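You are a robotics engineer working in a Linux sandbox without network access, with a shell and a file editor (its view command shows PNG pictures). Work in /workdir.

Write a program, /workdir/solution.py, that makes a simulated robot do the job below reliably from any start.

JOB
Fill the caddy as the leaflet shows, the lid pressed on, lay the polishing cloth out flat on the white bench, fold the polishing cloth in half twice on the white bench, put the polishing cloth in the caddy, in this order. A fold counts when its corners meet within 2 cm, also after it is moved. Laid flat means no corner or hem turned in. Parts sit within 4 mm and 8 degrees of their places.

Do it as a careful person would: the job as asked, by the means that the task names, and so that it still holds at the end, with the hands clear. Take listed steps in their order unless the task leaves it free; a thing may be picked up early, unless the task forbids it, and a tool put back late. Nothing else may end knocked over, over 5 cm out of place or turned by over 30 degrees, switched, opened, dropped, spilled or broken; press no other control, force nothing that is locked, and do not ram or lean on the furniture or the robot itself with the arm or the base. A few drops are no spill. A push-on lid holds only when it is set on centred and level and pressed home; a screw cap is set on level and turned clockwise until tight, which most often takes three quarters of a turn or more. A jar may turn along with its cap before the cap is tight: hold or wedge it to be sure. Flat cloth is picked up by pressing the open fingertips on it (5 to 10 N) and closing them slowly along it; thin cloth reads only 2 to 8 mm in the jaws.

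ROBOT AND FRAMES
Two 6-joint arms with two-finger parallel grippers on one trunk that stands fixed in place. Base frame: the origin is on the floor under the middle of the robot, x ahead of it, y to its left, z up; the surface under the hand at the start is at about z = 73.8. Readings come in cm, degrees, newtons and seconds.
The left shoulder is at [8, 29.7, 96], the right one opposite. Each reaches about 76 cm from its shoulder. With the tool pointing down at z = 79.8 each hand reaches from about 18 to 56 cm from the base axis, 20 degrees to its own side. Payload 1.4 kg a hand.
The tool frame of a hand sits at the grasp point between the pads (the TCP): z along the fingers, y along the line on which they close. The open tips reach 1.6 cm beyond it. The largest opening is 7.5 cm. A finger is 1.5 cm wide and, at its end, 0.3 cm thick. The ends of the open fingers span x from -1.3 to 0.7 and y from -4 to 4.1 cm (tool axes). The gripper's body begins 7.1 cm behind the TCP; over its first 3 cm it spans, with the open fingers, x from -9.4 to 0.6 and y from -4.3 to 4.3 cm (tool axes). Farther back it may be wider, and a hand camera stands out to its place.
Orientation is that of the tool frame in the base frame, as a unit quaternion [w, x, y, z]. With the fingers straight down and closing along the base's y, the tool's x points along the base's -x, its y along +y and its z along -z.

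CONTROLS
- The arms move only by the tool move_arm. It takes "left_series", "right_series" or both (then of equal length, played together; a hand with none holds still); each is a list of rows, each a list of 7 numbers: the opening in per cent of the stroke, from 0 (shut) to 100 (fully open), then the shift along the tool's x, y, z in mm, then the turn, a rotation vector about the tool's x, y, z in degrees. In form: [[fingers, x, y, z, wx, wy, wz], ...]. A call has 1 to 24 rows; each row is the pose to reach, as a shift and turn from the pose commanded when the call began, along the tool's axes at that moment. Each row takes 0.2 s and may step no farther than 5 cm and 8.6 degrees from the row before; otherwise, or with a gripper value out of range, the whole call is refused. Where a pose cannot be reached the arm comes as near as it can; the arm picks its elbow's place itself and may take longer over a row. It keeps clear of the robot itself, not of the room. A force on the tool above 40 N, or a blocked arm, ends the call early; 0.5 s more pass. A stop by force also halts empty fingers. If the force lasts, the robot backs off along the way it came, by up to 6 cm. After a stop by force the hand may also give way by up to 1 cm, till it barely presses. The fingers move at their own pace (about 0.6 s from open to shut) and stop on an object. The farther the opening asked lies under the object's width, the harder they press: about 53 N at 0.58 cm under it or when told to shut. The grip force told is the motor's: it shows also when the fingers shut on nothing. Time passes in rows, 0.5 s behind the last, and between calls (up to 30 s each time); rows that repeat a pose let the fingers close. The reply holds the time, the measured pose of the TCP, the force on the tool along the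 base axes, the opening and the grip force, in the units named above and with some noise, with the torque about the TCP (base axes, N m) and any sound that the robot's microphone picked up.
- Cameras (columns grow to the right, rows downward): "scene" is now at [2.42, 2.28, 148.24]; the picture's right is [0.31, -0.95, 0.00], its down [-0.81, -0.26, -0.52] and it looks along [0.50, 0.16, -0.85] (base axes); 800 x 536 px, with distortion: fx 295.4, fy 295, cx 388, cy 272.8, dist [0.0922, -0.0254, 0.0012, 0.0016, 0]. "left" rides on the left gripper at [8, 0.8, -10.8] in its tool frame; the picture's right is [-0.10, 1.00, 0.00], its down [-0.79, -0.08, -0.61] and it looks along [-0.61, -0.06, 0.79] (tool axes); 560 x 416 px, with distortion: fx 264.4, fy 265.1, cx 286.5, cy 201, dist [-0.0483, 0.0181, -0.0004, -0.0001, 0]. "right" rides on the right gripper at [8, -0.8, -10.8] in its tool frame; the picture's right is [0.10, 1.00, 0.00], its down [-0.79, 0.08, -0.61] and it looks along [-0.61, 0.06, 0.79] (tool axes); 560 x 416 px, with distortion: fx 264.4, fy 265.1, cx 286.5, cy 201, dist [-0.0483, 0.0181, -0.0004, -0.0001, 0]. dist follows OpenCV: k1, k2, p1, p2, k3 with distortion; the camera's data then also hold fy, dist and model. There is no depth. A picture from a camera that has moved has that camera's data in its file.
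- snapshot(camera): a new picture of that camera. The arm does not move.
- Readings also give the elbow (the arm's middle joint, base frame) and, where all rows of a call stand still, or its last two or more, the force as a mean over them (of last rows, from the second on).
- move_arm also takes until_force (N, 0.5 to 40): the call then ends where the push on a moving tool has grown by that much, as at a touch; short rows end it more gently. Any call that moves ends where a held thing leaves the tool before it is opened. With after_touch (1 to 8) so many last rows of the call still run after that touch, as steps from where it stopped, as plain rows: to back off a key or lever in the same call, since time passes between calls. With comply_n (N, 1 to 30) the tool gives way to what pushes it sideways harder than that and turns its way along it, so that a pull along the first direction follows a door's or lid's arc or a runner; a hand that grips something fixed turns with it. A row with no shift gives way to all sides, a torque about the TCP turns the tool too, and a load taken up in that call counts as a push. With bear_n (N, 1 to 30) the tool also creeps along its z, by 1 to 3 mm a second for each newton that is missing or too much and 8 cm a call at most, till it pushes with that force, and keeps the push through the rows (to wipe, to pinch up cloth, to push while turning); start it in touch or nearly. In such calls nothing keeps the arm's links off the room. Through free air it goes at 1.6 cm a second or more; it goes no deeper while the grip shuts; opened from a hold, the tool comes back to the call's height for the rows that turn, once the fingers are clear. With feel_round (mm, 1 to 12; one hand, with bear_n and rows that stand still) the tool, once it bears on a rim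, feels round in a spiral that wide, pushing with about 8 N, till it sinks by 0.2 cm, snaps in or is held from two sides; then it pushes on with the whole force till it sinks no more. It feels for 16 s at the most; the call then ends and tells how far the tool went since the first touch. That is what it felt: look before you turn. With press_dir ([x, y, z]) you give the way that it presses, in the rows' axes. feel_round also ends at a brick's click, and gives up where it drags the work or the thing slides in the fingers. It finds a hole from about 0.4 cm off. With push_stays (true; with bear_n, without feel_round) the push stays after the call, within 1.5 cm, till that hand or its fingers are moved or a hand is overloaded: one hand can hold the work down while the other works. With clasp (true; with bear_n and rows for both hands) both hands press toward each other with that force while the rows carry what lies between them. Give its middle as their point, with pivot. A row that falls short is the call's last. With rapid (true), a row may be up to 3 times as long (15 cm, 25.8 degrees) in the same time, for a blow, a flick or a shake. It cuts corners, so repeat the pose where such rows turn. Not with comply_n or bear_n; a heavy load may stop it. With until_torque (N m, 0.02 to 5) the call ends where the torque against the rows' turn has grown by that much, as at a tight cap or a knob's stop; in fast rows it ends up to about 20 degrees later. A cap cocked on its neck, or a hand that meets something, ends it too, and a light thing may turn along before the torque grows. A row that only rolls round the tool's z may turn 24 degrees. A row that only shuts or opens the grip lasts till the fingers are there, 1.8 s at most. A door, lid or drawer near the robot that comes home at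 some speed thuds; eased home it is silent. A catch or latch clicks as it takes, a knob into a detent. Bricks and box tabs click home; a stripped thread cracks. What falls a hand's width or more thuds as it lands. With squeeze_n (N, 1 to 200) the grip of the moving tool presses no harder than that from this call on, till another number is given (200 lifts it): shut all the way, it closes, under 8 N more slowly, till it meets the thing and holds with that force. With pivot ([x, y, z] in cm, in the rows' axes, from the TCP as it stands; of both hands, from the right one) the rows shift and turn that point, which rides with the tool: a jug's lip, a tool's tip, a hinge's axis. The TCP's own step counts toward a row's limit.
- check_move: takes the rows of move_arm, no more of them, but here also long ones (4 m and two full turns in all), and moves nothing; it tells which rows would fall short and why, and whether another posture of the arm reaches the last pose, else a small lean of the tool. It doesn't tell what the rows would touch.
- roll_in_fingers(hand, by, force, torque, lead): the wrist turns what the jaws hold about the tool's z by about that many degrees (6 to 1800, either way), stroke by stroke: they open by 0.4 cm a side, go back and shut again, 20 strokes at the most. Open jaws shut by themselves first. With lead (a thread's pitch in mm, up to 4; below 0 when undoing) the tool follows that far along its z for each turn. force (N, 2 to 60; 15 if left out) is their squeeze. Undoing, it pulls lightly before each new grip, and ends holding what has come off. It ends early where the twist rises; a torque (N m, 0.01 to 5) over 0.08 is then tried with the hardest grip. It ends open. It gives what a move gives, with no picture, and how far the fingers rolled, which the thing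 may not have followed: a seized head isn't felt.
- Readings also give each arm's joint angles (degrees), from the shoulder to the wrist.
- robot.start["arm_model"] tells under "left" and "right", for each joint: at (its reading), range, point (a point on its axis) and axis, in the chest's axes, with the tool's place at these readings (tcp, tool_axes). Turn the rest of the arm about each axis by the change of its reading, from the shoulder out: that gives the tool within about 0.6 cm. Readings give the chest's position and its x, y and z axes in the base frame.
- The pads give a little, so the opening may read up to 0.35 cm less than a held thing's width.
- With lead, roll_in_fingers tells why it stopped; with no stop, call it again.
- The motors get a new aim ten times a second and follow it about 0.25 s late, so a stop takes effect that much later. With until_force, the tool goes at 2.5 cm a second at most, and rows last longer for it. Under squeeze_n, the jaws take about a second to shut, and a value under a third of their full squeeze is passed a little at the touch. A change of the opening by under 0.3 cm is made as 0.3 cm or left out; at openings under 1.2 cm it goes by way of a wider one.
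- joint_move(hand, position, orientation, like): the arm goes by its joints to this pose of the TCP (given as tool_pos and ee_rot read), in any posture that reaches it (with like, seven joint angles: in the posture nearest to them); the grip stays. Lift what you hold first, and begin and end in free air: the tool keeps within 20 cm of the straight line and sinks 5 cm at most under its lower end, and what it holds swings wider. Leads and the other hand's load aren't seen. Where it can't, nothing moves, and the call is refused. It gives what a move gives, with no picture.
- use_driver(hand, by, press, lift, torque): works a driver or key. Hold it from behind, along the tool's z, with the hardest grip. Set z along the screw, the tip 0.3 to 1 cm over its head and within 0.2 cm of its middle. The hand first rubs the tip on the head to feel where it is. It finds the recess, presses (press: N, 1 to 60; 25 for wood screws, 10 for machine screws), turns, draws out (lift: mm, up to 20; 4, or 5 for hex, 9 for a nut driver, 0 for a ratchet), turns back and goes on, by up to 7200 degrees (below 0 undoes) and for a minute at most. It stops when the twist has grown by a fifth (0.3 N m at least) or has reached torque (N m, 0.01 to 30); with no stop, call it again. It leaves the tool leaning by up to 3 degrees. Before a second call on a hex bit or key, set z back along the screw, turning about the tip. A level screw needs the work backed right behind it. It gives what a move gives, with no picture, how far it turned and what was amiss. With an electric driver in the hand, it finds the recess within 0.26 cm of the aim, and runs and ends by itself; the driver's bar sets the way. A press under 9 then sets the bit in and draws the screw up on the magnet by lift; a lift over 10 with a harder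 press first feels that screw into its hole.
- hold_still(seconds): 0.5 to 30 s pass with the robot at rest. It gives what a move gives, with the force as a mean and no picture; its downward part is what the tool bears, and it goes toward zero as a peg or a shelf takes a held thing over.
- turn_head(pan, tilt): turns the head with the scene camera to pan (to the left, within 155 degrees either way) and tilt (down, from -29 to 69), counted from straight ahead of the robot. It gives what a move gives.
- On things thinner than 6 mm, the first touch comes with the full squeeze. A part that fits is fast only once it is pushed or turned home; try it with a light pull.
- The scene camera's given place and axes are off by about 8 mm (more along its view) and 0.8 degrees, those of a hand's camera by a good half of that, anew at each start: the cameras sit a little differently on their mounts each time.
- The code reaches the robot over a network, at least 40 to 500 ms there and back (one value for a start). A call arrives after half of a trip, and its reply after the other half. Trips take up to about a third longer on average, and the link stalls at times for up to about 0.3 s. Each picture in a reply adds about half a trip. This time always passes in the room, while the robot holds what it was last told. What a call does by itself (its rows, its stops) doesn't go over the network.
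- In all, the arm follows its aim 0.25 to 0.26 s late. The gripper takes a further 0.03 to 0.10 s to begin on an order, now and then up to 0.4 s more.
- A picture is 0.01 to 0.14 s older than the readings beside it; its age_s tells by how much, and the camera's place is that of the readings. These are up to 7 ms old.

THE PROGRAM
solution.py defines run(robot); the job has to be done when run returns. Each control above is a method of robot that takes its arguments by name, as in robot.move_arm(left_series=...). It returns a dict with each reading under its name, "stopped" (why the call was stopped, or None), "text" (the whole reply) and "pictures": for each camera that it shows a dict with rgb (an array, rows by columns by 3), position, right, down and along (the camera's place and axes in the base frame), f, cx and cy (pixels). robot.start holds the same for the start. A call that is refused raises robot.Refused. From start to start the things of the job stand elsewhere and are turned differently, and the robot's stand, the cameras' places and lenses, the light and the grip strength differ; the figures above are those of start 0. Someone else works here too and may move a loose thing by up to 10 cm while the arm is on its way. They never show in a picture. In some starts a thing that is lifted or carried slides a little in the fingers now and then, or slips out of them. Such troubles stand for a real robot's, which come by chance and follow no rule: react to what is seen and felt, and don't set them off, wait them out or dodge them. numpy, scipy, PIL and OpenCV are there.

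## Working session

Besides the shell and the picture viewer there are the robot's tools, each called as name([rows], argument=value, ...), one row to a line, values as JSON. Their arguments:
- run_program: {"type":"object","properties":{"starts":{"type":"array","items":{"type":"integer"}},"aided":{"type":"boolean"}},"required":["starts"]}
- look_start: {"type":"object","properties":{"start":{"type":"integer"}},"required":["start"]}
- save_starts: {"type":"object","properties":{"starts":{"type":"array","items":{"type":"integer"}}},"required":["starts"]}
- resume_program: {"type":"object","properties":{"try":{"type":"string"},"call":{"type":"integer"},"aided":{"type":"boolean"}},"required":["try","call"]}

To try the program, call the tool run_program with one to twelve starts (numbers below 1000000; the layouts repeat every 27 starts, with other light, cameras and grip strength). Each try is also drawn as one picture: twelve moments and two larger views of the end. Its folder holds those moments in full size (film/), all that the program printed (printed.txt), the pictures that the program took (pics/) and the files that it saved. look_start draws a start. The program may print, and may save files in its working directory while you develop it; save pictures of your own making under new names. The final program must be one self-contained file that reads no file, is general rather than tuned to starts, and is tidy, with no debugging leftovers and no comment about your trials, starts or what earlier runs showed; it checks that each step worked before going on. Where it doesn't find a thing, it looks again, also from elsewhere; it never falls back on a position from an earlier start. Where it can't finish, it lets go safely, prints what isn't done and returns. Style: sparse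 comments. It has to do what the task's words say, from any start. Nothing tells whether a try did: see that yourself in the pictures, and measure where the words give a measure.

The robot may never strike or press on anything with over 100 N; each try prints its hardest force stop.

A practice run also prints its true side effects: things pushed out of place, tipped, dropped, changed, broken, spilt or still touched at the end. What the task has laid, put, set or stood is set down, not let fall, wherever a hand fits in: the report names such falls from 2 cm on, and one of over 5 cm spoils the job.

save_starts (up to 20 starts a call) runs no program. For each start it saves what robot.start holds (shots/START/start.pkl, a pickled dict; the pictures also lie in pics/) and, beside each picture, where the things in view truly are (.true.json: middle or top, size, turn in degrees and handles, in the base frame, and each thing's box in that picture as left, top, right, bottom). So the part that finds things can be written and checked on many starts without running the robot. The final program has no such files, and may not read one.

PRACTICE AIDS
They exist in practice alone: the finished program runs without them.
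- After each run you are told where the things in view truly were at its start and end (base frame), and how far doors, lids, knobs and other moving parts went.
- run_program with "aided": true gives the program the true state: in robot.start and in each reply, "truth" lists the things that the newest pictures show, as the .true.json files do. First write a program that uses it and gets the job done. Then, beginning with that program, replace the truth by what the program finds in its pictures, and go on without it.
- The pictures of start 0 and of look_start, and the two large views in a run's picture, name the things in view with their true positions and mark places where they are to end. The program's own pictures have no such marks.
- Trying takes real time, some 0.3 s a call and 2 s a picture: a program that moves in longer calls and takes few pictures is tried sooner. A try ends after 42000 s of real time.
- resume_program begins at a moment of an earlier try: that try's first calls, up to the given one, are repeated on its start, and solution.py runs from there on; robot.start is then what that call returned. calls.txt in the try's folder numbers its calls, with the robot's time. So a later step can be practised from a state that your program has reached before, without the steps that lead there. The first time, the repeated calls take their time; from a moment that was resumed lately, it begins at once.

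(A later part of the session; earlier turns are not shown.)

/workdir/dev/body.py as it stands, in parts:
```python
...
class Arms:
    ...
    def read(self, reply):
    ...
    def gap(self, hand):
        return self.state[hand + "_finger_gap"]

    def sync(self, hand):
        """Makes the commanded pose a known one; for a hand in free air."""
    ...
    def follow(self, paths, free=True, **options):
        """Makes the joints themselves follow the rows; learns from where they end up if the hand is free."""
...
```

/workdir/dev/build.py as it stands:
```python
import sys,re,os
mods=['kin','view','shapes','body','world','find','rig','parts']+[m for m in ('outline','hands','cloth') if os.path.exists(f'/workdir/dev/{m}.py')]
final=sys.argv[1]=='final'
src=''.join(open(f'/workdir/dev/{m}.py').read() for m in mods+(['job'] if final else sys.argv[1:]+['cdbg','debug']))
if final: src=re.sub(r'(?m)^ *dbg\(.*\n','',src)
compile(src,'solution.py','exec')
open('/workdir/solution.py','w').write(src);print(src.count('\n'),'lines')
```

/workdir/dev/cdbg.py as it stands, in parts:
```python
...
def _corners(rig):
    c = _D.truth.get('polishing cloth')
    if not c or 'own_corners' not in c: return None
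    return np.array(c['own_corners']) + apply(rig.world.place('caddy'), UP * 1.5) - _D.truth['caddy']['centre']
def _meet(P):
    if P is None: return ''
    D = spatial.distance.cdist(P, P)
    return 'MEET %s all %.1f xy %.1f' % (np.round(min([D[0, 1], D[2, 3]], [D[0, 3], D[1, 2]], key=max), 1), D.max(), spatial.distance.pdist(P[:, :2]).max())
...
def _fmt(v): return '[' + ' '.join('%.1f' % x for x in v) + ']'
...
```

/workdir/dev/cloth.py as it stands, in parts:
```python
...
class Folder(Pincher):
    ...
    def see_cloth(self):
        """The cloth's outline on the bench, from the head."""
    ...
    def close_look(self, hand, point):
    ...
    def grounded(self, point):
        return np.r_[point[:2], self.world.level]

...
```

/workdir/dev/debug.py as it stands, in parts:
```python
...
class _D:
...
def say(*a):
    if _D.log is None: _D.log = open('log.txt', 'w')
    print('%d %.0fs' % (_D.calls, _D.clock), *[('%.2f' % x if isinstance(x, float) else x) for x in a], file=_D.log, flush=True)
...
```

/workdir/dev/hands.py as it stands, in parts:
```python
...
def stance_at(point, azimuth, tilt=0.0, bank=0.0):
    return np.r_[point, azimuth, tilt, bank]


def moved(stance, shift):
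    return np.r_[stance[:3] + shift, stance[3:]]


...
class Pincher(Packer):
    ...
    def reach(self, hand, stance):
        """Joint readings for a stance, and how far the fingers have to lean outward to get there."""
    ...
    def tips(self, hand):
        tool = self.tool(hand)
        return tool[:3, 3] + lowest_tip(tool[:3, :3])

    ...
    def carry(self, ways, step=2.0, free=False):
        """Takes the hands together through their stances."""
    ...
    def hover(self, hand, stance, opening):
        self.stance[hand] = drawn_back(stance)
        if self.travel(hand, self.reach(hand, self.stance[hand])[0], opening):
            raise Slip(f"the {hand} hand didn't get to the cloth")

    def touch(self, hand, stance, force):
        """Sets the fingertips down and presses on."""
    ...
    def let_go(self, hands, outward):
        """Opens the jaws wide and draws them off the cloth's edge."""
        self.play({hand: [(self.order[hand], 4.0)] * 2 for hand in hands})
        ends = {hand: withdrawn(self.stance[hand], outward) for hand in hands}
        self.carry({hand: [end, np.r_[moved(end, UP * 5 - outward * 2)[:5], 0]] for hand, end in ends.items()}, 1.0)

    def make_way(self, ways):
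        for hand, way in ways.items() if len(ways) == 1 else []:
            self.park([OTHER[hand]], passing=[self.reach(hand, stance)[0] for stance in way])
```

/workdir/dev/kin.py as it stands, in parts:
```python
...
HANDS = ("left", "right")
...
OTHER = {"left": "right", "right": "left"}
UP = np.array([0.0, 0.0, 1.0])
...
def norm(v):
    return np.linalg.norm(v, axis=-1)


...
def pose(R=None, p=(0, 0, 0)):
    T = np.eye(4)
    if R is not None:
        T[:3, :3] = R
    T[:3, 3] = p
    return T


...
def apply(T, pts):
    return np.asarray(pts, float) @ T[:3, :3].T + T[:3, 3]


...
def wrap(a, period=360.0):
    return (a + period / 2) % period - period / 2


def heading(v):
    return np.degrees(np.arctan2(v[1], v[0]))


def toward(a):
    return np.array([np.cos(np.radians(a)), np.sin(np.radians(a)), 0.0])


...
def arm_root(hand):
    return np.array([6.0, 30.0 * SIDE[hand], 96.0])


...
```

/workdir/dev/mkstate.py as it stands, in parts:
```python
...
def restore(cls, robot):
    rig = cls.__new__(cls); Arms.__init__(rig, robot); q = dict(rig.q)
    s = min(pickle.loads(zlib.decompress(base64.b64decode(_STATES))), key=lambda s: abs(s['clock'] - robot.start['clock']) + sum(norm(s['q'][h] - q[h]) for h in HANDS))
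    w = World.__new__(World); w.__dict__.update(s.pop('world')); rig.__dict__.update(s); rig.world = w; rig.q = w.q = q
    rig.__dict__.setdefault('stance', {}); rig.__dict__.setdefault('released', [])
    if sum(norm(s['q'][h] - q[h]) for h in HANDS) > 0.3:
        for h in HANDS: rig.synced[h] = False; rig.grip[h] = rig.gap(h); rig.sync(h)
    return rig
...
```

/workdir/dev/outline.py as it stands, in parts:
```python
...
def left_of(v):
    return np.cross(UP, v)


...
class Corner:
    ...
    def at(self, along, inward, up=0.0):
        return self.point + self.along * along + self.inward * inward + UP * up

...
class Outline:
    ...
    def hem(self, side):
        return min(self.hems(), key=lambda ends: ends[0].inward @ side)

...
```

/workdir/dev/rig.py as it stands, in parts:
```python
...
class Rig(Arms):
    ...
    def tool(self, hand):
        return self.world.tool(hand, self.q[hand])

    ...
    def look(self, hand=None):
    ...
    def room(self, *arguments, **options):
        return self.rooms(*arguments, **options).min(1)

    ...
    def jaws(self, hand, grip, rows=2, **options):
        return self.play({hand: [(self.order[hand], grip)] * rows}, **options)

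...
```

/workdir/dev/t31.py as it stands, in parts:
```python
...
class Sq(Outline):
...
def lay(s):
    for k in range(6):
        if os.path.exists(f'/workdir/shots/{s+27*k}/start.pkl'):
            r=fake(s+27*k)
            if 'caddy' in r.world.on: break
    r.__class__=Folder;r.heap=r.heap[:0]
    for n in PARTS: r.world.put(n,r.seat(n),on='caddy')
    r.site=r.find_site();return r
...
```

View /workdir/v/a.png

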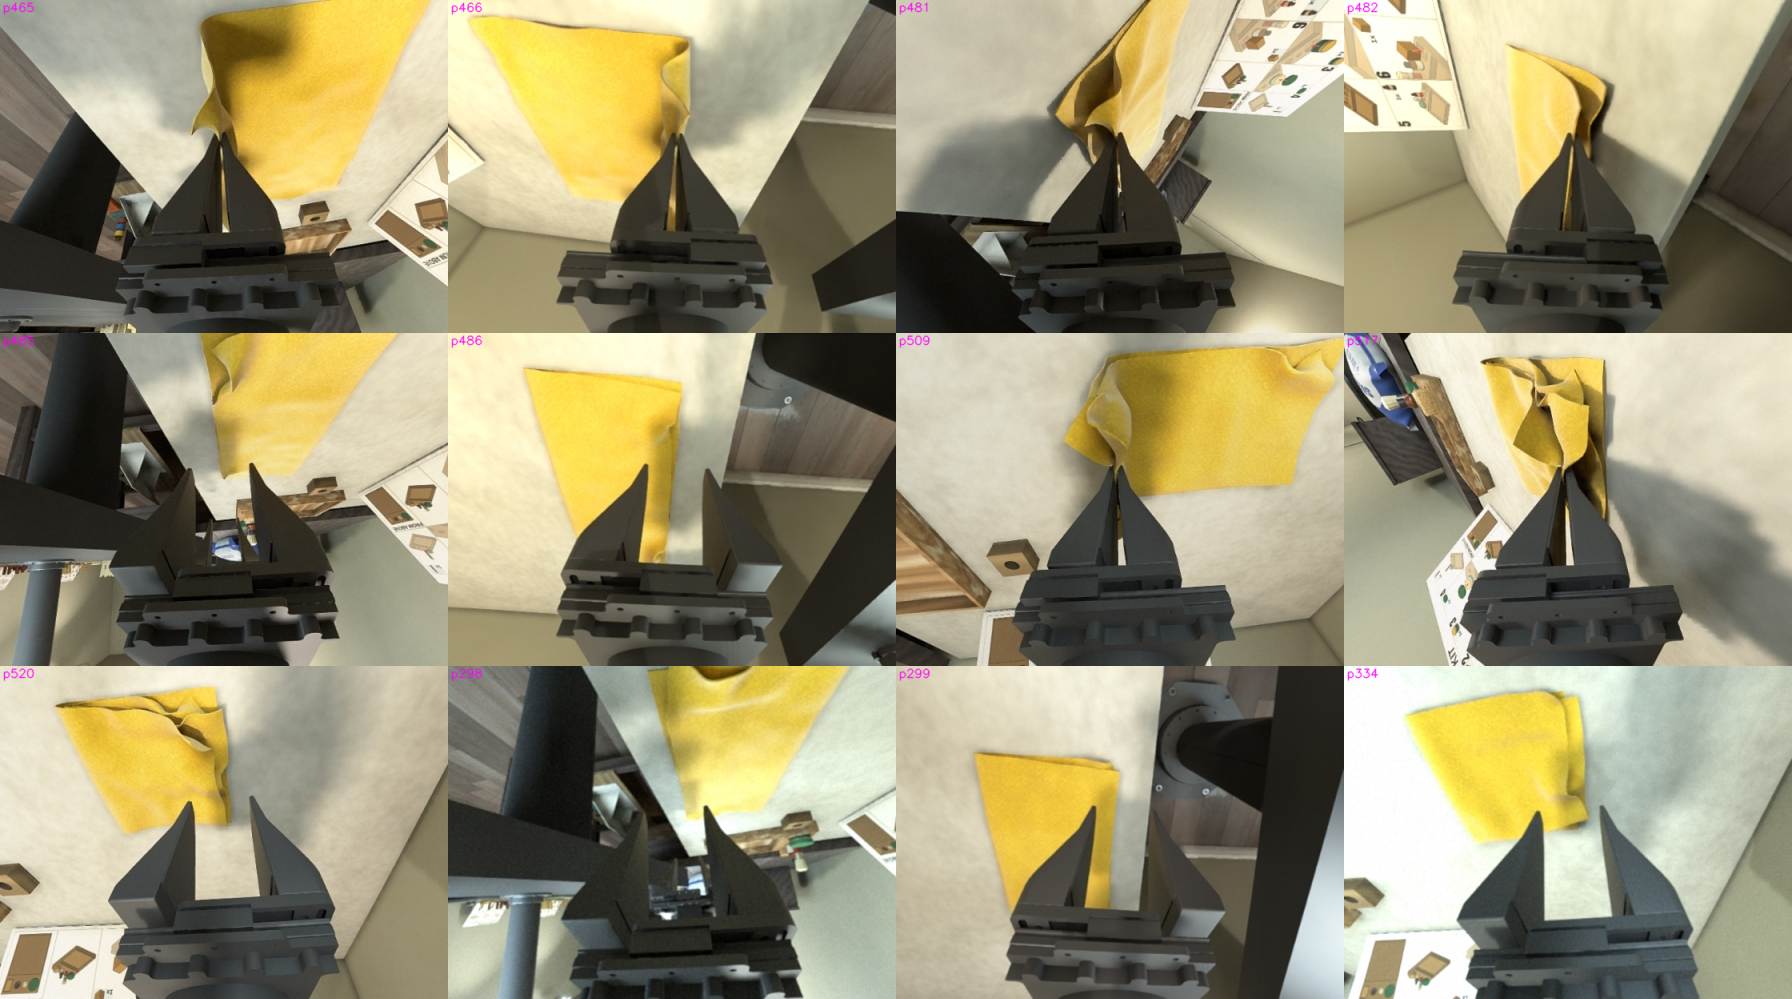

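```bash
cd /workdir/dev && cat e30.py t31.py && cat body.py
```

```text
SCOOP, MOUTH, DEEP = 55, 4.5, 2.5
def tell(rig, hand, corner, tag):
    v = rig.look(hand); cv2.imwrite('m%03d.jpg' % _D.calls, v.rgb[20:320, 115:455, ::-1]); P = _corners(rig); A = np.array([corner.along, corner.inward, UP])
    say('T', tag, '%.2f' % rig.gap(hand), 'tip', _fmt(A @ (rig.tips(hand) - rig.grounded(corner.point))), *[_fmt(A @ (p - rig.grounded(corner.point))) for p in P], _meet(P))
def at(rig, corner, aside, az, x, z, gap, b=SCOOP):
    p = rig.grounded(corner.at(aside, x + gap / 2 * np.cos(np.radians(b)))) + UP * (z + gap / 2 * np.sin(np.radians(b)))
    return stance_at(p, az, 0, b * np.sign(left_of(toward(az)) @ corner.inward))
def near_az(corner, hand):
    ah = heading(corner.point - arm_root(hand)); return ah + wrap(heading(corner.along) - ah, 180)
def swivel(rig, hand, middle, by):
    az = heading(middle - arm_root(hand)) - by / 2; s = stance_at(rig.grounded(middle), az)
    rig.make_way(hand, [s]); rig.hover(hand, s, 7.4); rig.touch(hand, s, 3)
    rig.bear({hand: [(stance_at(s[:3] + [6 * k / by, 0, 0], az + k), 7.4) for k in np.linspace(0, by, 30)]}, 3)
    rig.stance[hand] = s = stance_at(s[:3] + [6, 0, 0], az + by); rig.carry({hand: [drawn_back(s)]})
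def regrip(rig, hand, corner, aside):
    az = near_az(corner, hand); turn = wrap(heading(-corner.along) - heading(corner.inward))
    def B(c, a, i, k, z=.3, gap=MOUTH):
        R = rot_z(turn * k); return at(rig, Corner(c.at(FOLDED - a, i), R @ c.along, R @ c.inward), 0, az + turn * k, 0, z, gap)
    rig.hover(hand, B(corner, -2, 2, .8), MOUTH)
    c = rig.close_look(hand, corner.point).corner(corner, FOLDED) or corner; tell(rig, hand, c, 'before')
    rig.touch(hand, B(c, -1.5, 1.7, .8), 2)
    rig.bear({hand: [(B(c, a, 2.2 + a / 3, .8), MOUTH) for a in np.linspace(-1.5, 3, 10)]}, 1.5); tell(rig, hand, c, 'in')
    rig.stance[hand] = B(c, 2, 2.8, .8)
    for a, k in ((3.5, .5), (6, .25), (FOLDED - aside, 0)):
        rig.carry({hand: [B(c, a, 2.8, k, .6)]}, 0.6); tell(rig, hand, c, 'slide')
    for g, z in ((3, .6), (2, .7), (1, .8), (0, 1.0)):
        rig.follow({hand: [(rig.reach(hand, B(c, a, 2.8, 0, z, g))[0], g)] * 2}, False, squeeze_n=8)
    rig.jaws(hand, 0); rig.stance[hand] = B(c, a, 2.8, 0, 1.0, 0); tell(rig, hand, c, 'shut')
    return c
def run(robot):
    rig = restore(Folder, robot); sides = rig.sides; aside = 6.0
    swivel(rig, 'left', rig.see_cloth().quad().mean(0), 180); sides[0] = -sides[0]
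    outline = rig.see_cloth(); u = -rig.site[:3, 1]
    corner, mate = (max(outline.hem(s), key=lambda end: end.point @ sides[0]) for s in (-u, u))
    hand = 'left'; c = regrip(rig, hand, corner, aside); az = near_az(c, hand); drag = 13
    def B(c, *a): return at(rig, c, aside, az + wrap(heading(c.along) - az, 180), *a)
    rig.carry({hand: [B(c, DEEP - drag, 3.5, 0, 35), B(c, 7 - drag, 8, 0, 20)]}, 1.2, True); tell(rig, hand, c, 'drag')
    mate = Corner(mate.point - c.inward * (drag + 1), mate.along, mate.inward)
    for part in (ARC[:2], ARC[2:3], ARC[3:]):
        rig.carry({hand: [B(mate, 2.2 + x, 2.2 + z, 0, 50 * k) for x, z, k in part]}, 1.2, True); say('lean', rig.reach(hand, rig.stance[hand])[1])
        if part[-1][0]: mate = rig.close_look(hand, mate.point).corner(mate, FOLDED) or mate
        tell(rig, hand, mate, 'arc')
    rig.let_go([hand], -mate.inward); tell(rig, hand, mate, 'off'); sides.append(-mate.inward)
    rig.see_cloth()
from t6 import *
import lib
exec(open('cdbg.py').read())
class Sq(Outline):
    def __init__(s,T,half): s.q=apply(T,np.array([[-1,-1,0],[1,-1,0],[1,1,0],[-1,1,0]])*[*half,0])
    def quad(s): return s.q
def lay(s):
    for k in range(6):
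        if os.path.exists(f'/workdir/shots/{s+27*k}/start.pkl'):
            r=fake(s+27*k)
            if 'caddy' in r.world.on: break
    r.__class__=Folder;r.heap=r.heap[:0]
    for n in PARTS: r.world.put(n,r.seat(n),on='caddy')
    r.site=r.find_site();return r
def W(r,w): return ' '.join('%s n%d %s>%s t%d b%d l%d'%(h[0],len(x),x[0,:2].astype(int),x[-1,:2].astype(int),x[0,4],abs(x[-1,5]),r.reach(h,x[-1])[1]) for h,x in w.items())
for s in map(int,sys.argv[1:]):
    r=lay(s);t=time.time();S=r.site;out='%d'%s
    o=Sq(S@pose(p=[-1,0,0]),[7.425,14.85]);p=r.plan_second(o.hems(),-S[:3,0]);out+=' F2 %.1f'%p[0]
    if len(p)>1:
        out+=' '+W(r,p[1])+' %.0fs'%(time.time()-t);m=list(p[3].values())[0]
        o=Sq(pose(rot_z(heading(m.inward)),m.at(7.4,7.4)),[7.425]*2)
        c,w=r.stow_ways(o.hem(m.inward)[0])
        if c>8:
            b=r.plan_shove(o,-m.inward);out+=' | shove %.1f'%b[0]
            if len(b)>1:
                out+=' %s %d'%(b[1][0],b[3]);u=rot_z(b[3])@m.inward;o=Sq(pose(rot_z(heading(u)),b[2][-1,:3]),[7.425]*2);c,w=r.stow_ways(o.hem(u)[0])
        out+=' | stow %.1f '%c+(W(r,w) if w else '')
    print(out,'%.0fs'%(time.time()-t),flush=True)


# ---------------------------------------------------------------- the robot's body

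STROKE = 7.5
FINGER_OUTLINE = np.array([[0.77, 1.96, -4.86], [0.7, 0.67, -1.58], [0.64, 0.13, 1.55], [0.0, 0, 1.37],
                           [-0.65, 0, 1.26], [-2.12, 0, -0.54], [-4.02, 0, -3.57]])
FINGER_BODY = np.array([[x, y, z] for z, far, thick in (
    (1.4, -0.65, 0.3), (0.6, -1.25, 0.4), (-0.3, -2.0, 0.5), (-1.3, -2.6, 0.7), (-2.4, -3.3, 1.05),
    (-3.6, -4.05, 1.5), (-5.2, -5.1, 2.15), (-7.1, -6.2, 2.3))
    for x in np.linspace(0.72, far, 3 if z > -2 else 5) for y in (0, thick)])
FINGER_SLIDE = np.vstack([rectangle([-4.3, 0.3, z], [5.1, 2.2]) for z in (-6.8, -9.5)])
PALM = np.array([[x, y, z] for x in np.linspace(-9.4, 0.7, 6) for y in np.linspace(-4.3, 4.3, 5)
                 for z in (-6.9, -10.2) if z > -8 or abs(y) > 4])
CAMERA_SIZE = 1.6
SHELF = Box([23.5, 81, 4])
SHELF_AT = np.array([3.5, 0, 85.6])
BALL = unit([[a, b, c] for a in (-1, 0, 1) for b in (-1, 0, 1) for c in (-1, 0, 1) if a or b or c])


def both_fingers(points, gap):
    return [(points + [0, gap / 2, 0]) * [1, s, 1] for s in (1, -1)]


def gripper_parts(gap):
    return both_fingers(FINGER_BODY, gap) + both_fingers(FINGER_SLIDE, gap) + [PALM]


def tip_drop(R, gap=0.0):
    """How far the lowest point of the fingers lies below the TCP."""
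    return -(np.vstack(both_fingers(FINGER_OUTLINE[2:], gap)) @ R[2, :3]).min()


def limbs(hand, q):
    """Upper arm, elbow, forearm, wrist, motor, camera stalk and camera as (end, end, radius)."""
    T, (shoulder, elbow, fore, wrist) = chain(hand, q)
    bend = elbow + rot_z(q[0]) @ rot_y(q[1] + q[2] - 90) @ [5, 0, 5.5]
    motor, foot, lens = apply(T, [[-4.4, 0, -11], [-2, 0, -12.5], [8.6, 0.8 * SIDE[hand], -11.6]])
    return [(shoulder, elbow, 4.2), (elbow, bend, 5.4), (bend, fore, 4.6), (fore, wrist, 4.8),
            (wrist, motor, 3.4), (foot, lens, 0.8), (lens, lens, CAMERA_SIZE)]


def limb_balls(hand, q):
    a, b, radius = (np.array(v) for v in zip(*limbs(hand, q)))
    t = np.linspace(0, 1, 5)[:, None]
    return (a[:, None] + t * (b - a)[:, None]).reshape(-1, 3), np.repeat(radius, len(t))


def arm_balls(hand, q):
    """Arm and hand as balls, with the gap that the robot keeps between the arms' links."""
    centres, radii = limb_balls(hand, q)
    radii[:20] += 1.0
    return np.c_[np.vstack([centres, apply(fk(hand, q), [[-4.4, 0, -8], [-1, 0, -2]])]), np.r_[radii, 5.5, 2.5]]


def apart(a, b):
    return (spatial.distance.cdist(a[:, :3], b[:, :3]) - a[:, 3:] - b[:, 3]).min()


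def row_share(hand, a, b):
    """The step between two sets of joint readings, as a share of the longest row."""
    step = untwist(inv(fk(hand, a)) @ fk(hand, b))
    return max(norm(step[:3]) / 5.0, norm(step[3:]) / 8.6)


class Trouble(Exception):
    """The job can't go on."""


class Slip(Trouble):
    """A step went wrong and may be tried again."""


class Blocked(Slip):
    """A step can't be done with things lying as they do."""


class Arms:
    """Drives the soft joints. Friction makes each trail its order by a slack, which is learnt on the way."""

    STIFFNESS = np.array([1.3, 1.25, 1.3, 0.37, 0.25, 0.25])

    def __init__(self, robot):
        self.robot = robot
        self.q, self.heard = {}, []
        self.read(robot.start)
        self.order = dict(self.q)
        self.synced = dict.fromkeys(HANDS, False)
        self.way = {hand: np.zeros(6) for hand in HANDS}
        self.lag = {hand: np.c_[np.zeros(6), [0.26, 0.88, 0.56, 0.5, 0.48, 0.38]] for hand in HANDS}
        self.doubt = {hand: np.tile(np.diag([0.1, 0.02]), (6, 1, 1)) for hand in HANDS}
        self.grip = {hand: self.gap(hand) if self.state[hand + "_finger_force"] < 5 else 0.0 for hand in HANDS}

    def read(self, reply):
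        if "left_tool_pos" in reply:
            self.state = reply
            for hand in HANDS:
                R = Rotation.from_quat(np.roll(reply[hand + "_ee_rot"], -1)).as_matrix()
                self.q[hand] = ik(hand, pose(R, reply[hand + "_tool_pos"]), False)
        if reply.get("heard"):
            self.heard.append(str(reply["heard"]))
        return reply

    def gap(self, hand):
        return self.state[hand + "_finger_gap"]

    def sync(self, hand):
        """Makes the commanded pose a known one; for a hand in free air."""
        if not self.synced[hand]:
            q = self.q[hand]
            T = fk(hand, q)
            try:
                reply = self.robot.joint_move(hand=hand, position=T[:3, 3].tolist(),
                                              orientation=np.roll(Rotation.from_matrix(T[:3, :3]).as_quat(), 1).tolist())
            except self.robot.Refused:
                return
            self.read(reply)
            self.order[hand], self.way[hand], self.synced[hand] = q, np.zeros(6), not reply["stopped"]
            self.lag[hand][:, 0] = 0

    def play(self, orders, **options):
        """Plays each hand's (joint orders, opening) rows together. Gives why they ended early, if so."""
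        rows = {hand: [(self.order[hand], self.grip[hand])] for hand in orders}
        for k in range(max(map(len, orders.values()))):
            goal = {hand: series[min(k, len(series) - 1)] for hand, series in orders.items()}
            for count in itertools.count(2):
                steps = {hand: np.linspace(rows[hand][-1][0], goal[hand][0], count) for hand in orders}
                if all(row_share(hand, a, b) < 0.93 for hand, qs in steps.items() for a, b in zip(qs, qs[1:])):
                    break
            for hand, qs in steps.items():
                rows[hand] += [(q, goal[hand][1]) for q in qs[1:]]
        scale = np.repeat([10, 1], 3)
        for first in range(1, max(map(len, rows.values())), 24):
            series = {}
            for hand in orders:
                back = inv(fk(hand, self.order[hand]))
                part = rows[hand][first:first + 24]
                series[hand + "_series"] = [
                    np.r_[np.clip(100 * grip / STROKE, 0, 100), untwist(back @ fk(hand, q)) * scale].tolist()
                    for q, grip in part]
                self.order[hand], self.grip[hand] = part[-1]
            reply = self.read(self.robot.move_arm(**series, **options))
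            why = reply["stopped"] or next((f"short: {v}" for k, v in reply.items() if "out of reach" in k), None)
            if why:
                self.synced = dict.fromkeys(HANDS, False)
                for hand in orders:
                    self.order[hand], self.way[hand] = self.q[hand], np.zeros(6)
                return why
        return None

    def follow(self, paths, free=True, **options):
        """Makes the joints themselves follow the rows; learns from where they end up if the hand is free."""
        orders, moved, start = {}, {}, dict(self.q)
        for hand, path in paths.items():
            at, (sag, slack) = self.q[hand], self.lag[hand].T
            orders[hand], moved[hand] = [], np.zeros(6, bool)
            for q, grip in path:
                going = np.abs(q - at) > 0.04
                self.way[hand] = np.where(going, np.sign(q - at), self.way[hand])
                at = np.where(going, q, at)
                moved[hand] |= going
                orders[hand].append((at + sag + self.way[hand] * slack * np.where(moved[hand], 1, 0.7), grip))
        why = self.play(orders, **options)
        for hand, path in paths.items() if free and not why else []:
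            miss, P = path[-1][0] - self.q[hand], self.doubt[hand]
            drift = 0.012 + min(0.003 * norm(self.q[hand] - start[hand]), 0.08) if self.synced[hand] else 1.0
            P += np.array([0.3, 1, 1, 1, 0.4, 0.4])[:, None, None] * np.diag([drift, 0.0003])
            H = np.c_[np.ones(6), self.way[hand]] * moved[hand][:, None]
            spread = (P @ H[..., None])[..., 0]
            gain = spread / ((spread * H).sum(1, keepdims=True) + 0.04 + 0.2 * (self.q[hand][2] < 40))
            self.lag[hand] = np.clip(self.lag[hand] + gain * np.clip(miss, -2.5, 2.5)[:, None], [-3, 0], [3, 1.5])
            self.synced[hand] &= np.abs(miss).max() < 4
            P -= gain[..., None] * spread[:, None]
        dbg("follow", self, paths, why)
        return why

    def pushing(self, hand, q, force):
        """The orders with which the tool, held at q, pushes with this force."""
        torque = np.degrees(jacobian(hand, q)[:3].T) @ force / 100
        sag, slack = self.lag[hand].T
        return q + sag + torque / self.STIFFNESS + slack * np.clip(torque / self.STIFFNESS, -1, 1) * 0.6
```

```bash
cd /workdir/dev && cat rig.py && sed -n 60,161p kin.py
```

```text
# ---------------------------------------------------------------- looking and moving

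class Rig(Arms):
    """The arms and cameras in the room; poses here are true ones, as far as the pictures tell."""

    def __init__(self, robot):
        super().__init__(robot)
        views = {hand: View(robot.snapshot(camera=hand)["pictures"][hand]) for hand in HANDS}
        self.world = World({hand: inv(fk(hand, self.q[hand])) @ views[hand].told for hand in HANDS})
        self.world.q = self.q
        self.white = {}
        self.heap = np.zeros((0, 3))
        self.fingers_seen = {}
        for hand, view in views.items():
            view.hand, view.q = hand, self.q[hand]
            self.fingers_seen[hand] = self.gap(hand) > 7 and self.world.observe_fingers(view, self.gap(hand)) > 0.7

    @property
    def bench(self):
        return self.world.place("bench")

    def tool(self, hand):
        return self.world.tool(hand, self.q[hand])

    def solve(self, hand, T, strict=True):
        q = ik(hand, T, strict)
        if q is None:
            return None
        q = q - self.world.joint_error(hand, q)
        if strict and ((q < JOINT_MIN) | (q > JOINT_MAX)).any():
            return None
        return np.clip(q, JOINT_MIN, JOINT_MAX)

    def look(self, hand=None):
        camera = hand or "scene"
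        view = View(self.robot.snapshot(camera=camera)["pictures"][camera])
        view.hand = hand
        if hand:
            view.q = self.q[hand]
            self.world.arm_moved(hand, view.q)
            if not self.fingers_seen[hand] and self.gap(hand) > 4 and not self.world.riders(hand):
                self.fingers_seen[hand] = self.world.observe_fingers(view, self.gap(hand)) > 0.7
        view.T = self.world.camera(view)
        back = inv(view.T)
        hidden = view.hull(apply(back, SHELF.corners + SHELF_AT), 3) & (hand is None)
        for other in HANDS:
            for points in gripper_parts(self.gap(other)):
                hidden |= view.hull(apply(back @ self.tool(other), points), 4)
            q = self.q[other] + self.world.joint_error(other, self.q[other])
            for a, b, radius in limbs(other, q) if other != hand else []:
                hidden |= view.hull(apply(back, np.vstack([a + BALL * (radius + 0.7), b + BALL * (radius + 0.7)])), 3)
        view.clear = ~hidden
        if "bench" in self.world.slot:
            self.balance(view)
        dbg("look", self, view)
        return view

    def balance(self, view):
        white, weight = bench_white(view, self.bench, ~self.cover(view, "bench"))
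        total, sum_ = self.white.get(view.hand, (1e-3, 1e-3 * np.percentile(view.smooth, 70, axis=(0, 1))))
        self.white[view.hand] = total, sum_ = total + weight, sum_ + weight * white
        view.white = sum_ / total

    def cover(self, view, name):
        """The pixels in which other things stand before this one."""
        def far(thing):
            return norm(self.world.place(thing)[:2, 3] - view.T[:2, 3])

        mask = np.zeros_like(view.clear)
        for other, on in self.world.on.items():
            if other in (name, "leaflet", self.world.on.get(name)) or self.world.on.get(name) in HANDS:
                continue
            if name in ("bench", "caddy") or on in HANDS or far(other) < far(name) - 1:
                mask |= view.hull(apply(inv(view.T) @ self.world.place(other), SHAPES[other].corners), 2)
        return mask

    def observe(self, view, name, need=0.5, commit=True):
        clear = view.clear
        edge_maps(view)
        view.clear = clear & ~self.cover(view, name)
        support = self.world.observe(view, name, need, commit)
        dbg("observe", self, view, name, support)
        view.clear = clear
        return support

    def in_sight(self, view, name):
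        px = view.project(apply(self.world.place(name), np.vstack([P for _, P, _ in SHAPES[name].skin()])))
        return (view.shows(px) * (sample(np.float32(self.cover(view, name)), px) < 0.5)).mean()

    def distance(self, points, skip=(), low=0.0):
        """From points to the walls and to whatever stands on the bench."""
        local = apply(inv(self.bench), points)
        room = np.minimum(BENCH_HALF[0] - local[..., 0], BENCH_HALF[1] - local[..., 1]) - 1.5
        beside = local[..., 1] + BENCH_HALF[1]
        room = np.minimum(room, np.maximum(beside + 1, local[..., 2] - 4))
        room = np.minimum(room, np.maximum(beside + 12, local[..., 2] - 19))
        for name in self.world.on:
            if name in skip or self.world.on[name] in HANDS:
                continue
            local = apply(inv(self.world.place(name)), points)
            if name == "leaflet":
                top = LEAFLET_FACE[2]
                before = local @ unit([-top[2], 0, top[0]])
                room = np.minimum(room, np.max([before, np.abs(local[..., 1]) - top[1], local[..., 2] - top[2]], 0) - 1)
            else:
                if name == "caddy":
                    in_tray = TRAY_HALF - np.abs(local - TRAY_MIDDLE)[..., :2].max(-1)
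                    local[..., 2] += low + np.clip(in_tray, 0, CADDY_TOP - CADDY_FLOOR)
                near = (local[..., 2] ** 2 < 400) & (norm(local[..., :2]) < SHAPES[name].radius + 8)
                room[near] = np.minimum(room[near], SHAPES[name].distance(local[near]))
        if len(self.heap) and "cloth" not in skip:
            room = np.minimum(room, spatial.cKDTree(self.heap).query(points, distance_upper_bound=11)[0] - 2.5)
        return np.minimum(room, 8)

    def rooms(self, hand, qs, gap, load=None, skip=()):
        """Free space round the arm and its load, for each set of joint readings: to things, the trunk and the other arm."""
        qs = [q + self.world.joint_error(hand, q) for q in qs]
        local = np.vstack(gripper_parts(gap))
        grounded = local[:, 2] > -2
        if load is not None:
            local, grounded = np.vstack([local, load]), np.r_[grounded, np.ones(len(load), bool)]
        balls = [limb_balls(hand, q) for q in qs]
        points = np.array([np.vstack([b, apply(fk(hand, q), local)]) for q, (b, _) in zip(qs, balls)])
        radii = np.r_[balls[0][1], np.zeros(len(local))]
        low = 1.3 * np.r_[0 * balls[0][1], grounded]
        things = (np.minimum(self.distance(points, skip, low), points[..., 2] - self.world.level + low) - radii).min(1)
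        outer, size = points[:, 15:], radii[15:] + np.where(radii[15:] == CAMERA_SIZE, 4.0, 1.5)
        own = np.minimum(SHELF.distance(outer - SHELF_AT), norm(outer - arm_root(hand) + UP * 2) - 6) - size
        own = np.minimum(own.min(1), (norm(points[..., :2] - [-2, 0]) - radii).min(1) - 6)
        other, between = OTHER[hand], np.full(len(qs), 8.0)
        if other not in skip:
            centres, sizes = limb_balls(other, self.q[other])
            jaws = apply(fk(other, self.q[other]), np.vstack(gripper_parts(self.gap(other)))[::3])
            balls = np.c_[np.vstack([centres, jaws]), np.r_[sizes, np.ones(len(jaws))]]
            between = [apart(np.c_[P, radii], balls) - 3.5 for P in points]
        return np.c_[things, own, between]

    def room(self, *arguments, **options):
        return self.rooms(*arguments, **options).min(1)

    def load(self, hand):
        for name in self.world.riders(hand):
            return apply(inv(self.tool(hand)) @ self.world.place(name), SHAPES[name].corners)
        return None

    def line(self, hand, goal, step=2.0, start=None, ease=True):
        """Joint readings along a straight way."""
        start = self.tool(hand) if start is None else start
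        d = untwist(inv(start) @ goal)
        length = max(norm(d[:3]) / step, norm(d[3:]) / (2.2 * step), 0.01)
        t = np.linspace(0, 1, int(np.ceil(length)) + 1)[1:]
        if ease:
            t = np.r_[t[:-1], 1 - 0.25 * t[0], 1]
        return [self.solve(hand, blend(start, goal, k), False) for k in t]

    def go(self, hand, qs, grip=None, **options):
        grip = self.grip[hand] if grip is None else grip
        return self.follow({hand: [(q, grip) for q in qs]}, **options)

    def glide(self, hand, goal, step=1.5, grip=None, **options):
        return self.go(hand, self.line(hand, goal, step), grip, **options)

    def jaws(self, hand, grip, rows=2, **options):
        return self.play({hand: [(self.order[hand], grip)] * rows}, **options)

    def detours(self, hand, ends):
        """Ways by the joints between two sets of readings, from the lowest to the most roundabout."""
        for out in (0, 9):
            for height, draw_in in ((0, 0), (8, 0), (12, 0), (16, 0), (20, 0), (25, 0), (25, 0.3), (34, 0.3)):
                sides = []
                for q in ends:
                    T = self.world.tool(hand, q)
                    up = shifted(T, UP * max(0, self.world.level + height - T[2, 3]) + [out * (T[0, 3] < 32), 0, 0])
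                    sides.append([q] + self.line(hand, up, 1.5, T, False))
                middle = through(sides[0][-1], sides[1][-1])
                middle += np.outer(np.sin(np.linspace(0, np.pi, len(middle))), [0, -110, 60, 0, 0, 0]) * draw_in
                yield np.vstack([sides[0], middle, sides[1][::-1]])
        dice = np.random.default_rng(0)
        for _ in range(80 * (not self.world.riders(hand))):
            yield through(ends[0], *(0.8 * a + 0.2 * b + dice.normal(0, 18, 6) for a, b in (ends, ends[::-1])), ends[1])

    def route(self, hand, goal, gap, load=None, skip=()):
        """The first way to the goal that has room to spare, else the one with most room."""
        ends = [self.q[hand], goal]
        tight = self.rooms(hand, ends, gap, load, skip)
        best = (-np.inf, None)
        for way in self.detours(hand, ends):
            way = np.clip(way, JOINT_MIN, JOINT_MAX)
            tips = np.array([fk(hand, q)[:3, 3] for q in way])
            allowed = np.min([tight[k] + 0.15 * norm(tips - tips[-k])[:, None] - 0.3 for k in (0, 1)], 0)
            spare = (self.rooms(hand, way, gap, load, skip) - np.minimum(allowed, 1.8)).min()
            if spare > best[0]:
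                best = (spare, way)
            if spare > 0:
                break
        dbg("route", self, hand, len(best[1]), best[0], tight.min(1))
        if best[0] < -1.6:
            raise Blocked(f"the {hand} arm has no free way")
        return thinned(hand, best[1], 0.82 if self.synced[hand] and best[0] > 0 else 0.4)

    def travel(self, hand, goal, grip=None, load=None, skip=()):
        """Takes a hand to a pose, or to joint readings, round whatever is in its way."""
        goal = goal if goal.ndim == 1 else self.solve(hand, goal, False)
        load = self.load(hand) if load is None else load
        for _ in range(4):
            why = self.go(hand, self.route(hand, goal, max(self.gap(hand), grip or 0), load, skip), grip)
            if not why and not self.synced[hand] and self.room(hand, [self.q[hand]], self.gap(hand), load)[0] > 1.5:
                self.sync(hand)
            if not why or not why.startswith("short"):
                return why
            # Held off by the robot's own body: lifting the wrist frees the camera.
            self.go(hand, [np.clip(self.q[hand] - [0, 0, 0, 24, 0, 0], JOINT_MIN - 2, JOINT_MAX)])
        return why

    def hides(self, hand, q, watch):
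        """The share of the watched points that the arm hides from the head."""
        eye = np.array([2.0, 0.0, 148.0])
        centres, radii = limb_balls(hand, q)
        centres = np.vstack([centres, apply(fk(hand, q), [[-3, 0, -6], [0, 0, -1]])]) - eye
        aside = norm(np.cross(unit(watch - eye)[:, None], centres)) - np.r_[radii, 7, 5]
        return (aside.min(1) < 2.5).mean()

    def park(self, hands=HANDS, watch=None, passing=()):
        """Draws arms back to where they hide least of the watched points, and let the other arm pass."""
        if watch is None:
            watch = plane_grid(self.bench @ pose(p=[-13, 0, 0]), (20, 45), 5).reshape(-1, 3)
        for hand in hands:
            qs = [np.array([heading(self.bench[:3, 0]) + SIDE[hand] * turn, *bend, 0, 0])
                  for turn in (-60, -25, -10, 5, 25, 50, 80) for bend in ((-48, 100, 80), (-45, 130, 50), (15, 85, 55))]
            qs = [q for q in qs if abs(q[0]) < JOINT_MAX[0]]
            room = self.room(hand, qs, STROKE, skip=[OTHER[hand]])
            cost = [20 * self.hides(hand, q, watch) + max(0, 5 - free) + 0.004 * np.abs(q - self.q[hand]).max()
                    + 0.5 * (q[1] > 0) for q, free in zip(qs, room)]
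            for other in passing:
                cost += np.maximum([7 - apart(arm_balls(hand, q), arm_balls(OTHER[hand], other)) for q in qs], 0)
            for k in np.argsort(cost)[:3]:
                with contextlib.suppress(Blocked):
                    if np.abs(qs[k] - self.q[hand]).max() < 5 or not self.travel(hand, qs[k]):
                        break


def through(*stops):
    return np.vstack([np.linspace(a, b, int(np.abs(b - a).max() / 2) + 2) for a, b in zip(stops, stops[1:])])


def thinned(hand, way, pace=0.82):
    """As few of the joint readings as make rows of a good length, with a soft end."""
    kept = [way[0]]
    for q, following in zip(way[1:], way[2:]):
        if row_share(hand, kept[-1], following) > pace:
            kept.append(q)
    return kept[1:] + [0.25 * kept[-1] + 0.75 * way[-1], way[-1]]


def apply(T, pts):
    return np.asarray(pts, float) @ T[:3, :3].T + T[:3, 3]


def shifted(T, d):
    return pose(T[:3, :3], T[:3, 3] + d)


def twist(v):
    return pose(rot_vec(v[3:]), v[:3])


def untwist(T):
    return np.r_[T[:3, 3], turn_of(T[:3, :3])]


def blend(A, B, t):
    return A @ twist(t * untwist(inv(A) @ B))


def wrap(a, period=360.0):
    return (a + period / 2) % period - period / 2


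def heading(v):
    return np.degrees(np.arctan2(v[1], v[0]))


def toward(a):
    return np.array([np.cos(np.radians(a)), np.sin(np.radians(a)), 0.0])


def tool_axes(azimuth, tilt):
    """Jaws level, fingers leaning from straight down toward the azimuth."""
    return rot_z(azimuth) @ rot_y(-tilt) @ np.diag([-1.0, 1.0, -1.0])


# ---------------------------------------------------------------- arm model

SHOULDER_OUT, UPPER_ARM, WRIST_LINK = 2.0, 26.4, 7.4
FOREARM = np.array([24.5, 0.0, 6.0])
WRIST_TO_TCP = np.array([4.4, 0.0, 16.63])
TOOL_AT_ZERO = np.array([[0.0, 0, 1], [0, 1, 0], [-1, 0, 0]])
JOINT_MIN = np.array([-145.0, -52, 16, -87, -86, -116])
JOINT_MAX = np.array([145.0, 116, 172, 87, 86, 116])


def arm_root(hand):
    return np.array([6.0, 30.0 * SIDE[hand], 96.0])


def chain(hand, q):
    """Tool pose and the points shoulder, elbow, forearm's end, wrist."""
    R = rot_z(q[0])
    shoulder = arm_root(hand) + R[:, 0] * SHOULDER_OUT
    R = R @ rot_y(q[1])
    elbow = shoulder + R[:, 2] * UPPER_ARM
    R = R @ rot_y(q[2] - 90)
    fore = elbow + R @ FOREARM
    R = R @ rot_y(q[3])
    wrist = fore + R[:, 0] * WRIST_LINK
    R = R @ rot_z(q[4]) @ rot_x(q[5]) @ TOOL_AT_ZERO
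    return pose(R, wrist + R @ WRIST_TO_TCP), np.array([shoulder, elbow, fore, wrist])


def fk(hand, q):
    return chain(hand, q)[0]


def ik(hand, T, strict=True):
    R = T[:3, :3]
    w = T[:3, 3] - R @ WRIST_TO_TCP - arm_root(hand)
    q1 = heading(w)
    M = rot_z(-q1) @ R @ TOOL_AT_ZERO.T
    q5 = np.degrees(np.arcsin(np.clip(M[1, 0], -1, 1)))
    pitch = np.degrees(np.arctan2(-M[2, 0], M[0, 0]))
    q6 = np.degrees(np.arctan2(-M[1, 2], M[1, 1]))
    out = np.hypot(w[0], w[1]) - SHOULDER_OUT - WRIST_LINK * np.cos(np.radians(pitch))
    up = w[2] + WRIST_LINK * np.sin(np.radians(pitch))
    a, b = UPPER_ARM, norm(FOREARM)
    c = (out * out + up * up - a * a - b * b) / (2 * a * b)
    if strict and abs(c) > 1:
        return None
    bend = np.arccos(np.clip(c, -1, 1))
    q2 = np.degrees(np.arctan2(out, up) - np.arctan2(b * np.sin(bend), a + b * np.cos(bend)))
    q3 = np.degrees(bend + np.arctan2(FOREARM[2], FOREARM[0]))
    q = np.array([q1, q2, q3, wrap(pitch + 90 - q2 - q3), q5, q6])
    if strict and ((q < JOINT_MIN) | (q > JOINT_MAX)).any():
        return None
    return q


def jacobian(hand, q):
    """Shift (cm) and turn (degrees) of the tool in base axes for each degree of a joint."""
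    T, (shoulder, elbow, fore, wrist) = chain(hand, q)
    plane = rot_z(q[0])
    axes = np.array([UP, plane[:, 1], plane[:, 1], plane[:, 1],
                     (plane @ rot_y(q[1] + q[2] + q[3] - 90))[:, 2], T[:3, 2]])
    at = np.array([arm_root(hand), shoulder, elbow, fore, wrist, wrist])
    return np.vstack([np.radians(np.cross(axes, T[:3, 3] - at)).T, axes.T])
```

```bash
cd /workdir/dev && cat > t32.py <<'E'
exec(open('t31.py').read().split('for s in map')[0])
def under(r,hand,point,way,bank,gap):
    ah=heading(point-arm_root(hand));az=ah+wrap(way+90-ah,180);b=np.radians(bank)
    return stance_at(r.grounded(point)+(toward(way)*np.cos(b)+UP*np.sin(b))*gap/2+UP*.3,az,0,bank*np.sign(left_of(toward(az))@toward(way)))
for s in map(int,sys.argv[1:]):
    r=lay(s);S=r.site;out='%2d site %s %3d'%(s,S[:2,3].astype(int),heading(S[:3,0]))
    o=Sq(S@pose(p=[-1,0,0]),[7.425,14.85])
    for hand in HANDS:
      for e in (1,-1):
        c=max(o.hem(e*S[:3,1]),key=lambda c:c.point@S[:3,0])
        res=[]
        for v,a in ((-2.5,45),(1.5,45),(10,0)):
            st=under(r,hand,c.at(v,2.3),heading(c.inward*np.cos(np.radians(a))+c.along*np.sin(np.radians(a))),55,3)
            q,l=r.reach(hand,st);res.append('%3s/%2.0f'%(l,r.room(hand,[q],3,skip=[OTHER[hand],'cloth'])[0]))
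        if (hand=='left')==(e==1): out+=' | %s '%hand[0]+' '.join(res)
    print(out)
E
python t32.py $(seq 0 26)
```

```text
 0 site [42 30] -10 | l  45/ 3  38/ 2  17/ 2 | r  48/-3  35/-1   0/ 1
 1 site [45 16]   5 | l  38/ 2  30/ 2   0/ 1 | r  62/-1  52/-0   0/ 1
 2 site [ 41 -13]  58 | l   0/ 1   0/ 1   0/-7 | r  57/ 3  50/ 3  36/ 2
 3 site [44  8]  -6 | l  43/ 2  33/ 2   0/ 1 | r  37/-1  26/ 0   0/ 1
 4 site [43  7]  -5 | l  42/ 2  32/ 2   0/ 1 | r  37/ 2  26/ 1   0/ 1
 5 site [43  7]  -7 | l  43/ 2  34/ 2   0/ 1 | r  34/ 2  22/ 1   0/ 0
 6 site [43  3] -12 | l  48/ 2  38/ 2   0/ 1 | r  23/ 1  10/ 1   0/ 1
 7 site [46 21] -11 | l  52/ 3  43/ 2  12/ 2 | r  44/-1  32/ 1   0/ 1
 8 site [45  9]  -8 | l  47/ 2  37/ 2   0/ 1 | r  38/ 1  27/ 1   0/ 1
 9 site [47  0]  -9 | l  57/ 3  48/ 2   0/ 1 | r  40/ 1  29/ 2   0/ 1
10 site [44  3] -14 | l  52/ 3  42/ 2   0/ 0 | r  21/ 1   7/ 1   0/ 1
11 site [44  3] -12 | l  51/ 2  42/ 2   0/ 1 | r  28/ 1  15/ 1   0/ 1
12 site [46 16]   7 | l  40/ 2  31/ 2   0/ 1 | r  69/-2  58/-0   0/ 1
13 site [41 23] -10 | l  40/ 2  33/ 2   4/ 1 | r  35/-0  23/ 1   0/ 1
14 site [46  8]  -4 | l  47/ 2  37/ 2   0/ 1 | r  46/ 1  35/ 1   0/ 1
15 site [43  9]  -9 | l  45/ 2  36/ 2   0/ 1 | r  33/ 1  21/ 2   0/ 1
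16 site [41 23]  -5 | l  39/ 2  32/ 2   0/ 1 | r  43/-1  31/ 1   0/ 1
17 site [57 10]  -6 | l  73/ 3  64/ 3  17/ 1 | r  76/-3  64/-2   0/ 1
18 site [ 47 -21]  54 | l   0/ 1   0/ 1   0/-2 | r  64/ 3  58/ 3  46/ 3
19 site [41  2]  -6 | l  39/ 2  29/ 2   0/ 1 | r  27/ 2  15/ 1   0/ 1
20 site [45  8]   1 | l  42/ 2  32/ 2   0/ 1 | r  52/-1  42/-1   0/ 1
21 site [44 13]  -7 | l  43/ 2  34/ 2   0/ 1 | r  39/ 0  28/ 1   0/ 1
22 site [42  2]  -8 | l  43/ 2  33/ 2   0/ 1 | r  26/ 2  15/ 2   0/ 1
23 site [39 17] -23 | l  41/ 2  34/ 2   8/ 2 | r   0/ 1   0/ 1   0/-1
24 site [43 17] -17 | l  48/ 3  40/ 2   9/ 2 | r  18/ 1   5/ 1   0/ 1
25 site [45 31] -15 | l  53/ 3  45/ 3  26/ 2 | r  55/-5  38/-2   0/ 1
26 site [ 40 -31]  36 | l   0/ 1   0/ 1   0/-5 | r  46/ 3  41/ 3  30/ 2
```

```bash
cd /workdir/dev && cat > ex.py <<'E'

def tell(rig, hand, corner, tag):
    v = rig.look(hand); cv2.imwrite('m%03d.jpg' % _D.calls, v.rgb[20:300, 115:455, ::-1]); P = _corners(rig); A = np.array([corner.along, corner.inward, UP])
    T = rig.tool(hand); low = min((apply(T, [0.3, s * rig.gap(hand) / 2, 1.45]) for s in (1, -1)), key=lambda p: p @ corner.inward)
    say('T', tag, '%.2f' % rig.gap(hand), 'tip', _fmt(A @ (low - rig.grounded(corner.point))), 'l', rig.reach(hand, rig.stance[hand])[1], *[_fmt(A @ (p - rig.grounded(corner.point))) for p in P if norm(p - corner.point) < NEAR], _meet(P) if rig.sides else '')
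NEAR = 12
def under(rig, hand, c, a, i, z, bank, gap, tilt=0):
    ah = heading(c.point - arm_root(hand)); az = ah + wrap(heading(c.along) - ah, 180); b = np.radians(bank)
    return stance_at(rig.grounded(c.at(a, i + gap / 2 * np.cos(b))) + UP * (z + (gap / 2 + .3) * np.sin(b)), az, tilt, bank * np.sign(left_of(toward(az)) @ c.inward))
def sweep(rig, hand, corner, course, width=None, tilt=0, gap=5.0):
    def B(c, a, i, bank, z=0, gap=gap): return under(rig, hand, c, a, i, z, bank, gap, tilt)
    rig.make_way({hand: [B(corner, *x) for x in course]})
    rig.hover(hand, B(corner, 5, -2, 0), gap)
    c = rig.close_look(hand, corner.point).corner(corner, width) or corner; tell(rig, hand, c, 'before')
    s = B(c, *course[0]); rig.touch(hand, s, 3); z = rig.tips(hand)[2] - s[2] - 0.1
    for x in course[1:]:
        rig.carry({hand: [B(c, *x, z)]}, 0.5); tell(rig, hand, c, 'at%s' % (x,))
    a, i, bank = course[-1]
    for g, up in ((3, .3), (2, .6), (1, .9), (0, 1.0)):
        rig.follow({hand: [(rig.reach(hand, B(c, a, i + .3 * up, bank, z + up, g))[0], g)] * 2}, False, squeeze_n=8)
    rig.jaws(hand, 0); rig.stance[hand] = B(c, a, i + .3, bank, z + 1, 0)
    rig.carry({hand: [B(c, a, i + 1, bank, z + 3, 0)]}, 1); tell(rig, hand, c, 'lift')
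    return c
def back(rig, hand, c):
    rig.carry({hand: [moved(rig.stance[hand], -UP * 2 - c.inward * .7)]}, 1); rig.let_go([hand], -c.inward); rig.sync(hand); tell(rig, hand, c, 'off')
E
cat > e31.py <<'E'

def run(robot):
    rig = restore(Folder, robot); S = rig.site
    for hand, hem, end, course in (
            ('right', -S[:3, 1], -S[:3, 0], [(15, -1, 12), (11, .4, 12), (7, 1.0, 25), (3.5, 1.6, 42)]),
            ('left', S[:3, 1], -S[:3, 0], [(15, -1, 25), (11, .5, 25), (7, 1.2, 32), (3.5, 1.7, 45)]),
            ('right', -S[:3, 0], S[:3, 1], [(15, -1, 18), (11, .5, 18), (7, 1.0, 27), (3.5, 1.4, 35)])):
        corner = max(rig.see_cloth().hem(hem), key=lambda c: c.point @ end)
        back(rig, hand, sweep(rig, hand, corner, course))
E
python build.py state ex e31
```

```text
2930 lines
```

resume_program(try="070_start62", call=237, aided=true)

```text
start 62: the program ran to its end; ended at 561 s after 81 calls; force stops 0; side effects: none; picture: runs/098_start62/film.png
truly, at the start (base frame, cm): caddy middle [43.3, -35.8, 74.8], turned 95.0 degrees; beeswax tin middle [40.4, -9.2, 75.5], turned -154.0 degrees; round wax brush middle [62.6, -11.0, 78.8], turned -18.0 degrees; small oil flask middle [43.5, -20.6, 77.4], turned 171.0 degrees; cork block middle [62.1, 7.3, 75.7], turned 7.0 degrees; tin lid middle [54.2, 1.4, 73.8], turned 74.0 degrees; polishing cloth middle [45.7, 29.8, 75.3], its own corners [[49.3, 26.7, 73.4], [53.8, 34.4, 76.4], [46.0, 34.9, 74.5], [32.7, 26.7, 73.4]], 24% lying open; white bench top [60.1, -1.3, 73.3], turned -88.0 degrees; caddy top [47.2, -35.4, 73.9], turned 95.0 degrees; brush stand middle [53.6, -14.5, 74.5], turned -88.0 degrees
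truly, at the end (base frame, cm): caddy middle [43.3, -35.8, 74.8], turned 95.0 degrees; beeswax tin middle [33.1, -43.9, 76.1], turned 151.0 degrees; round wax brush middle [32.6, -38.7, 79.4], turned -82.0 degrees; small oil flask middle [32.3, -34.3, 78.0], turned -144.0 degrees; cork block middle [31.7, -28.9, 76.3], turned -84.0 degrees; tin lid middle [33.1, -43.9, 78.0], turned 10.0 degrees; polishing cloth middle [44.9, 11.5, 73.5], its own corners [[61.1, 24.4, 74.0], [32.6, 28.1, 73.5], [28.4, -0.9, 73.6], [56.3, -4.0, 74.9]], 97% lying open; white bench top [60.1, -1.3, 73.3], turned -88.0 degrees; caddy top [47.2, -35.4, 73.9], turned 95.0 degrees; brush stand middle [53.6, -14.5, 74.5], turned -88.0 degrees
a99 a98 a99 real 223s
```

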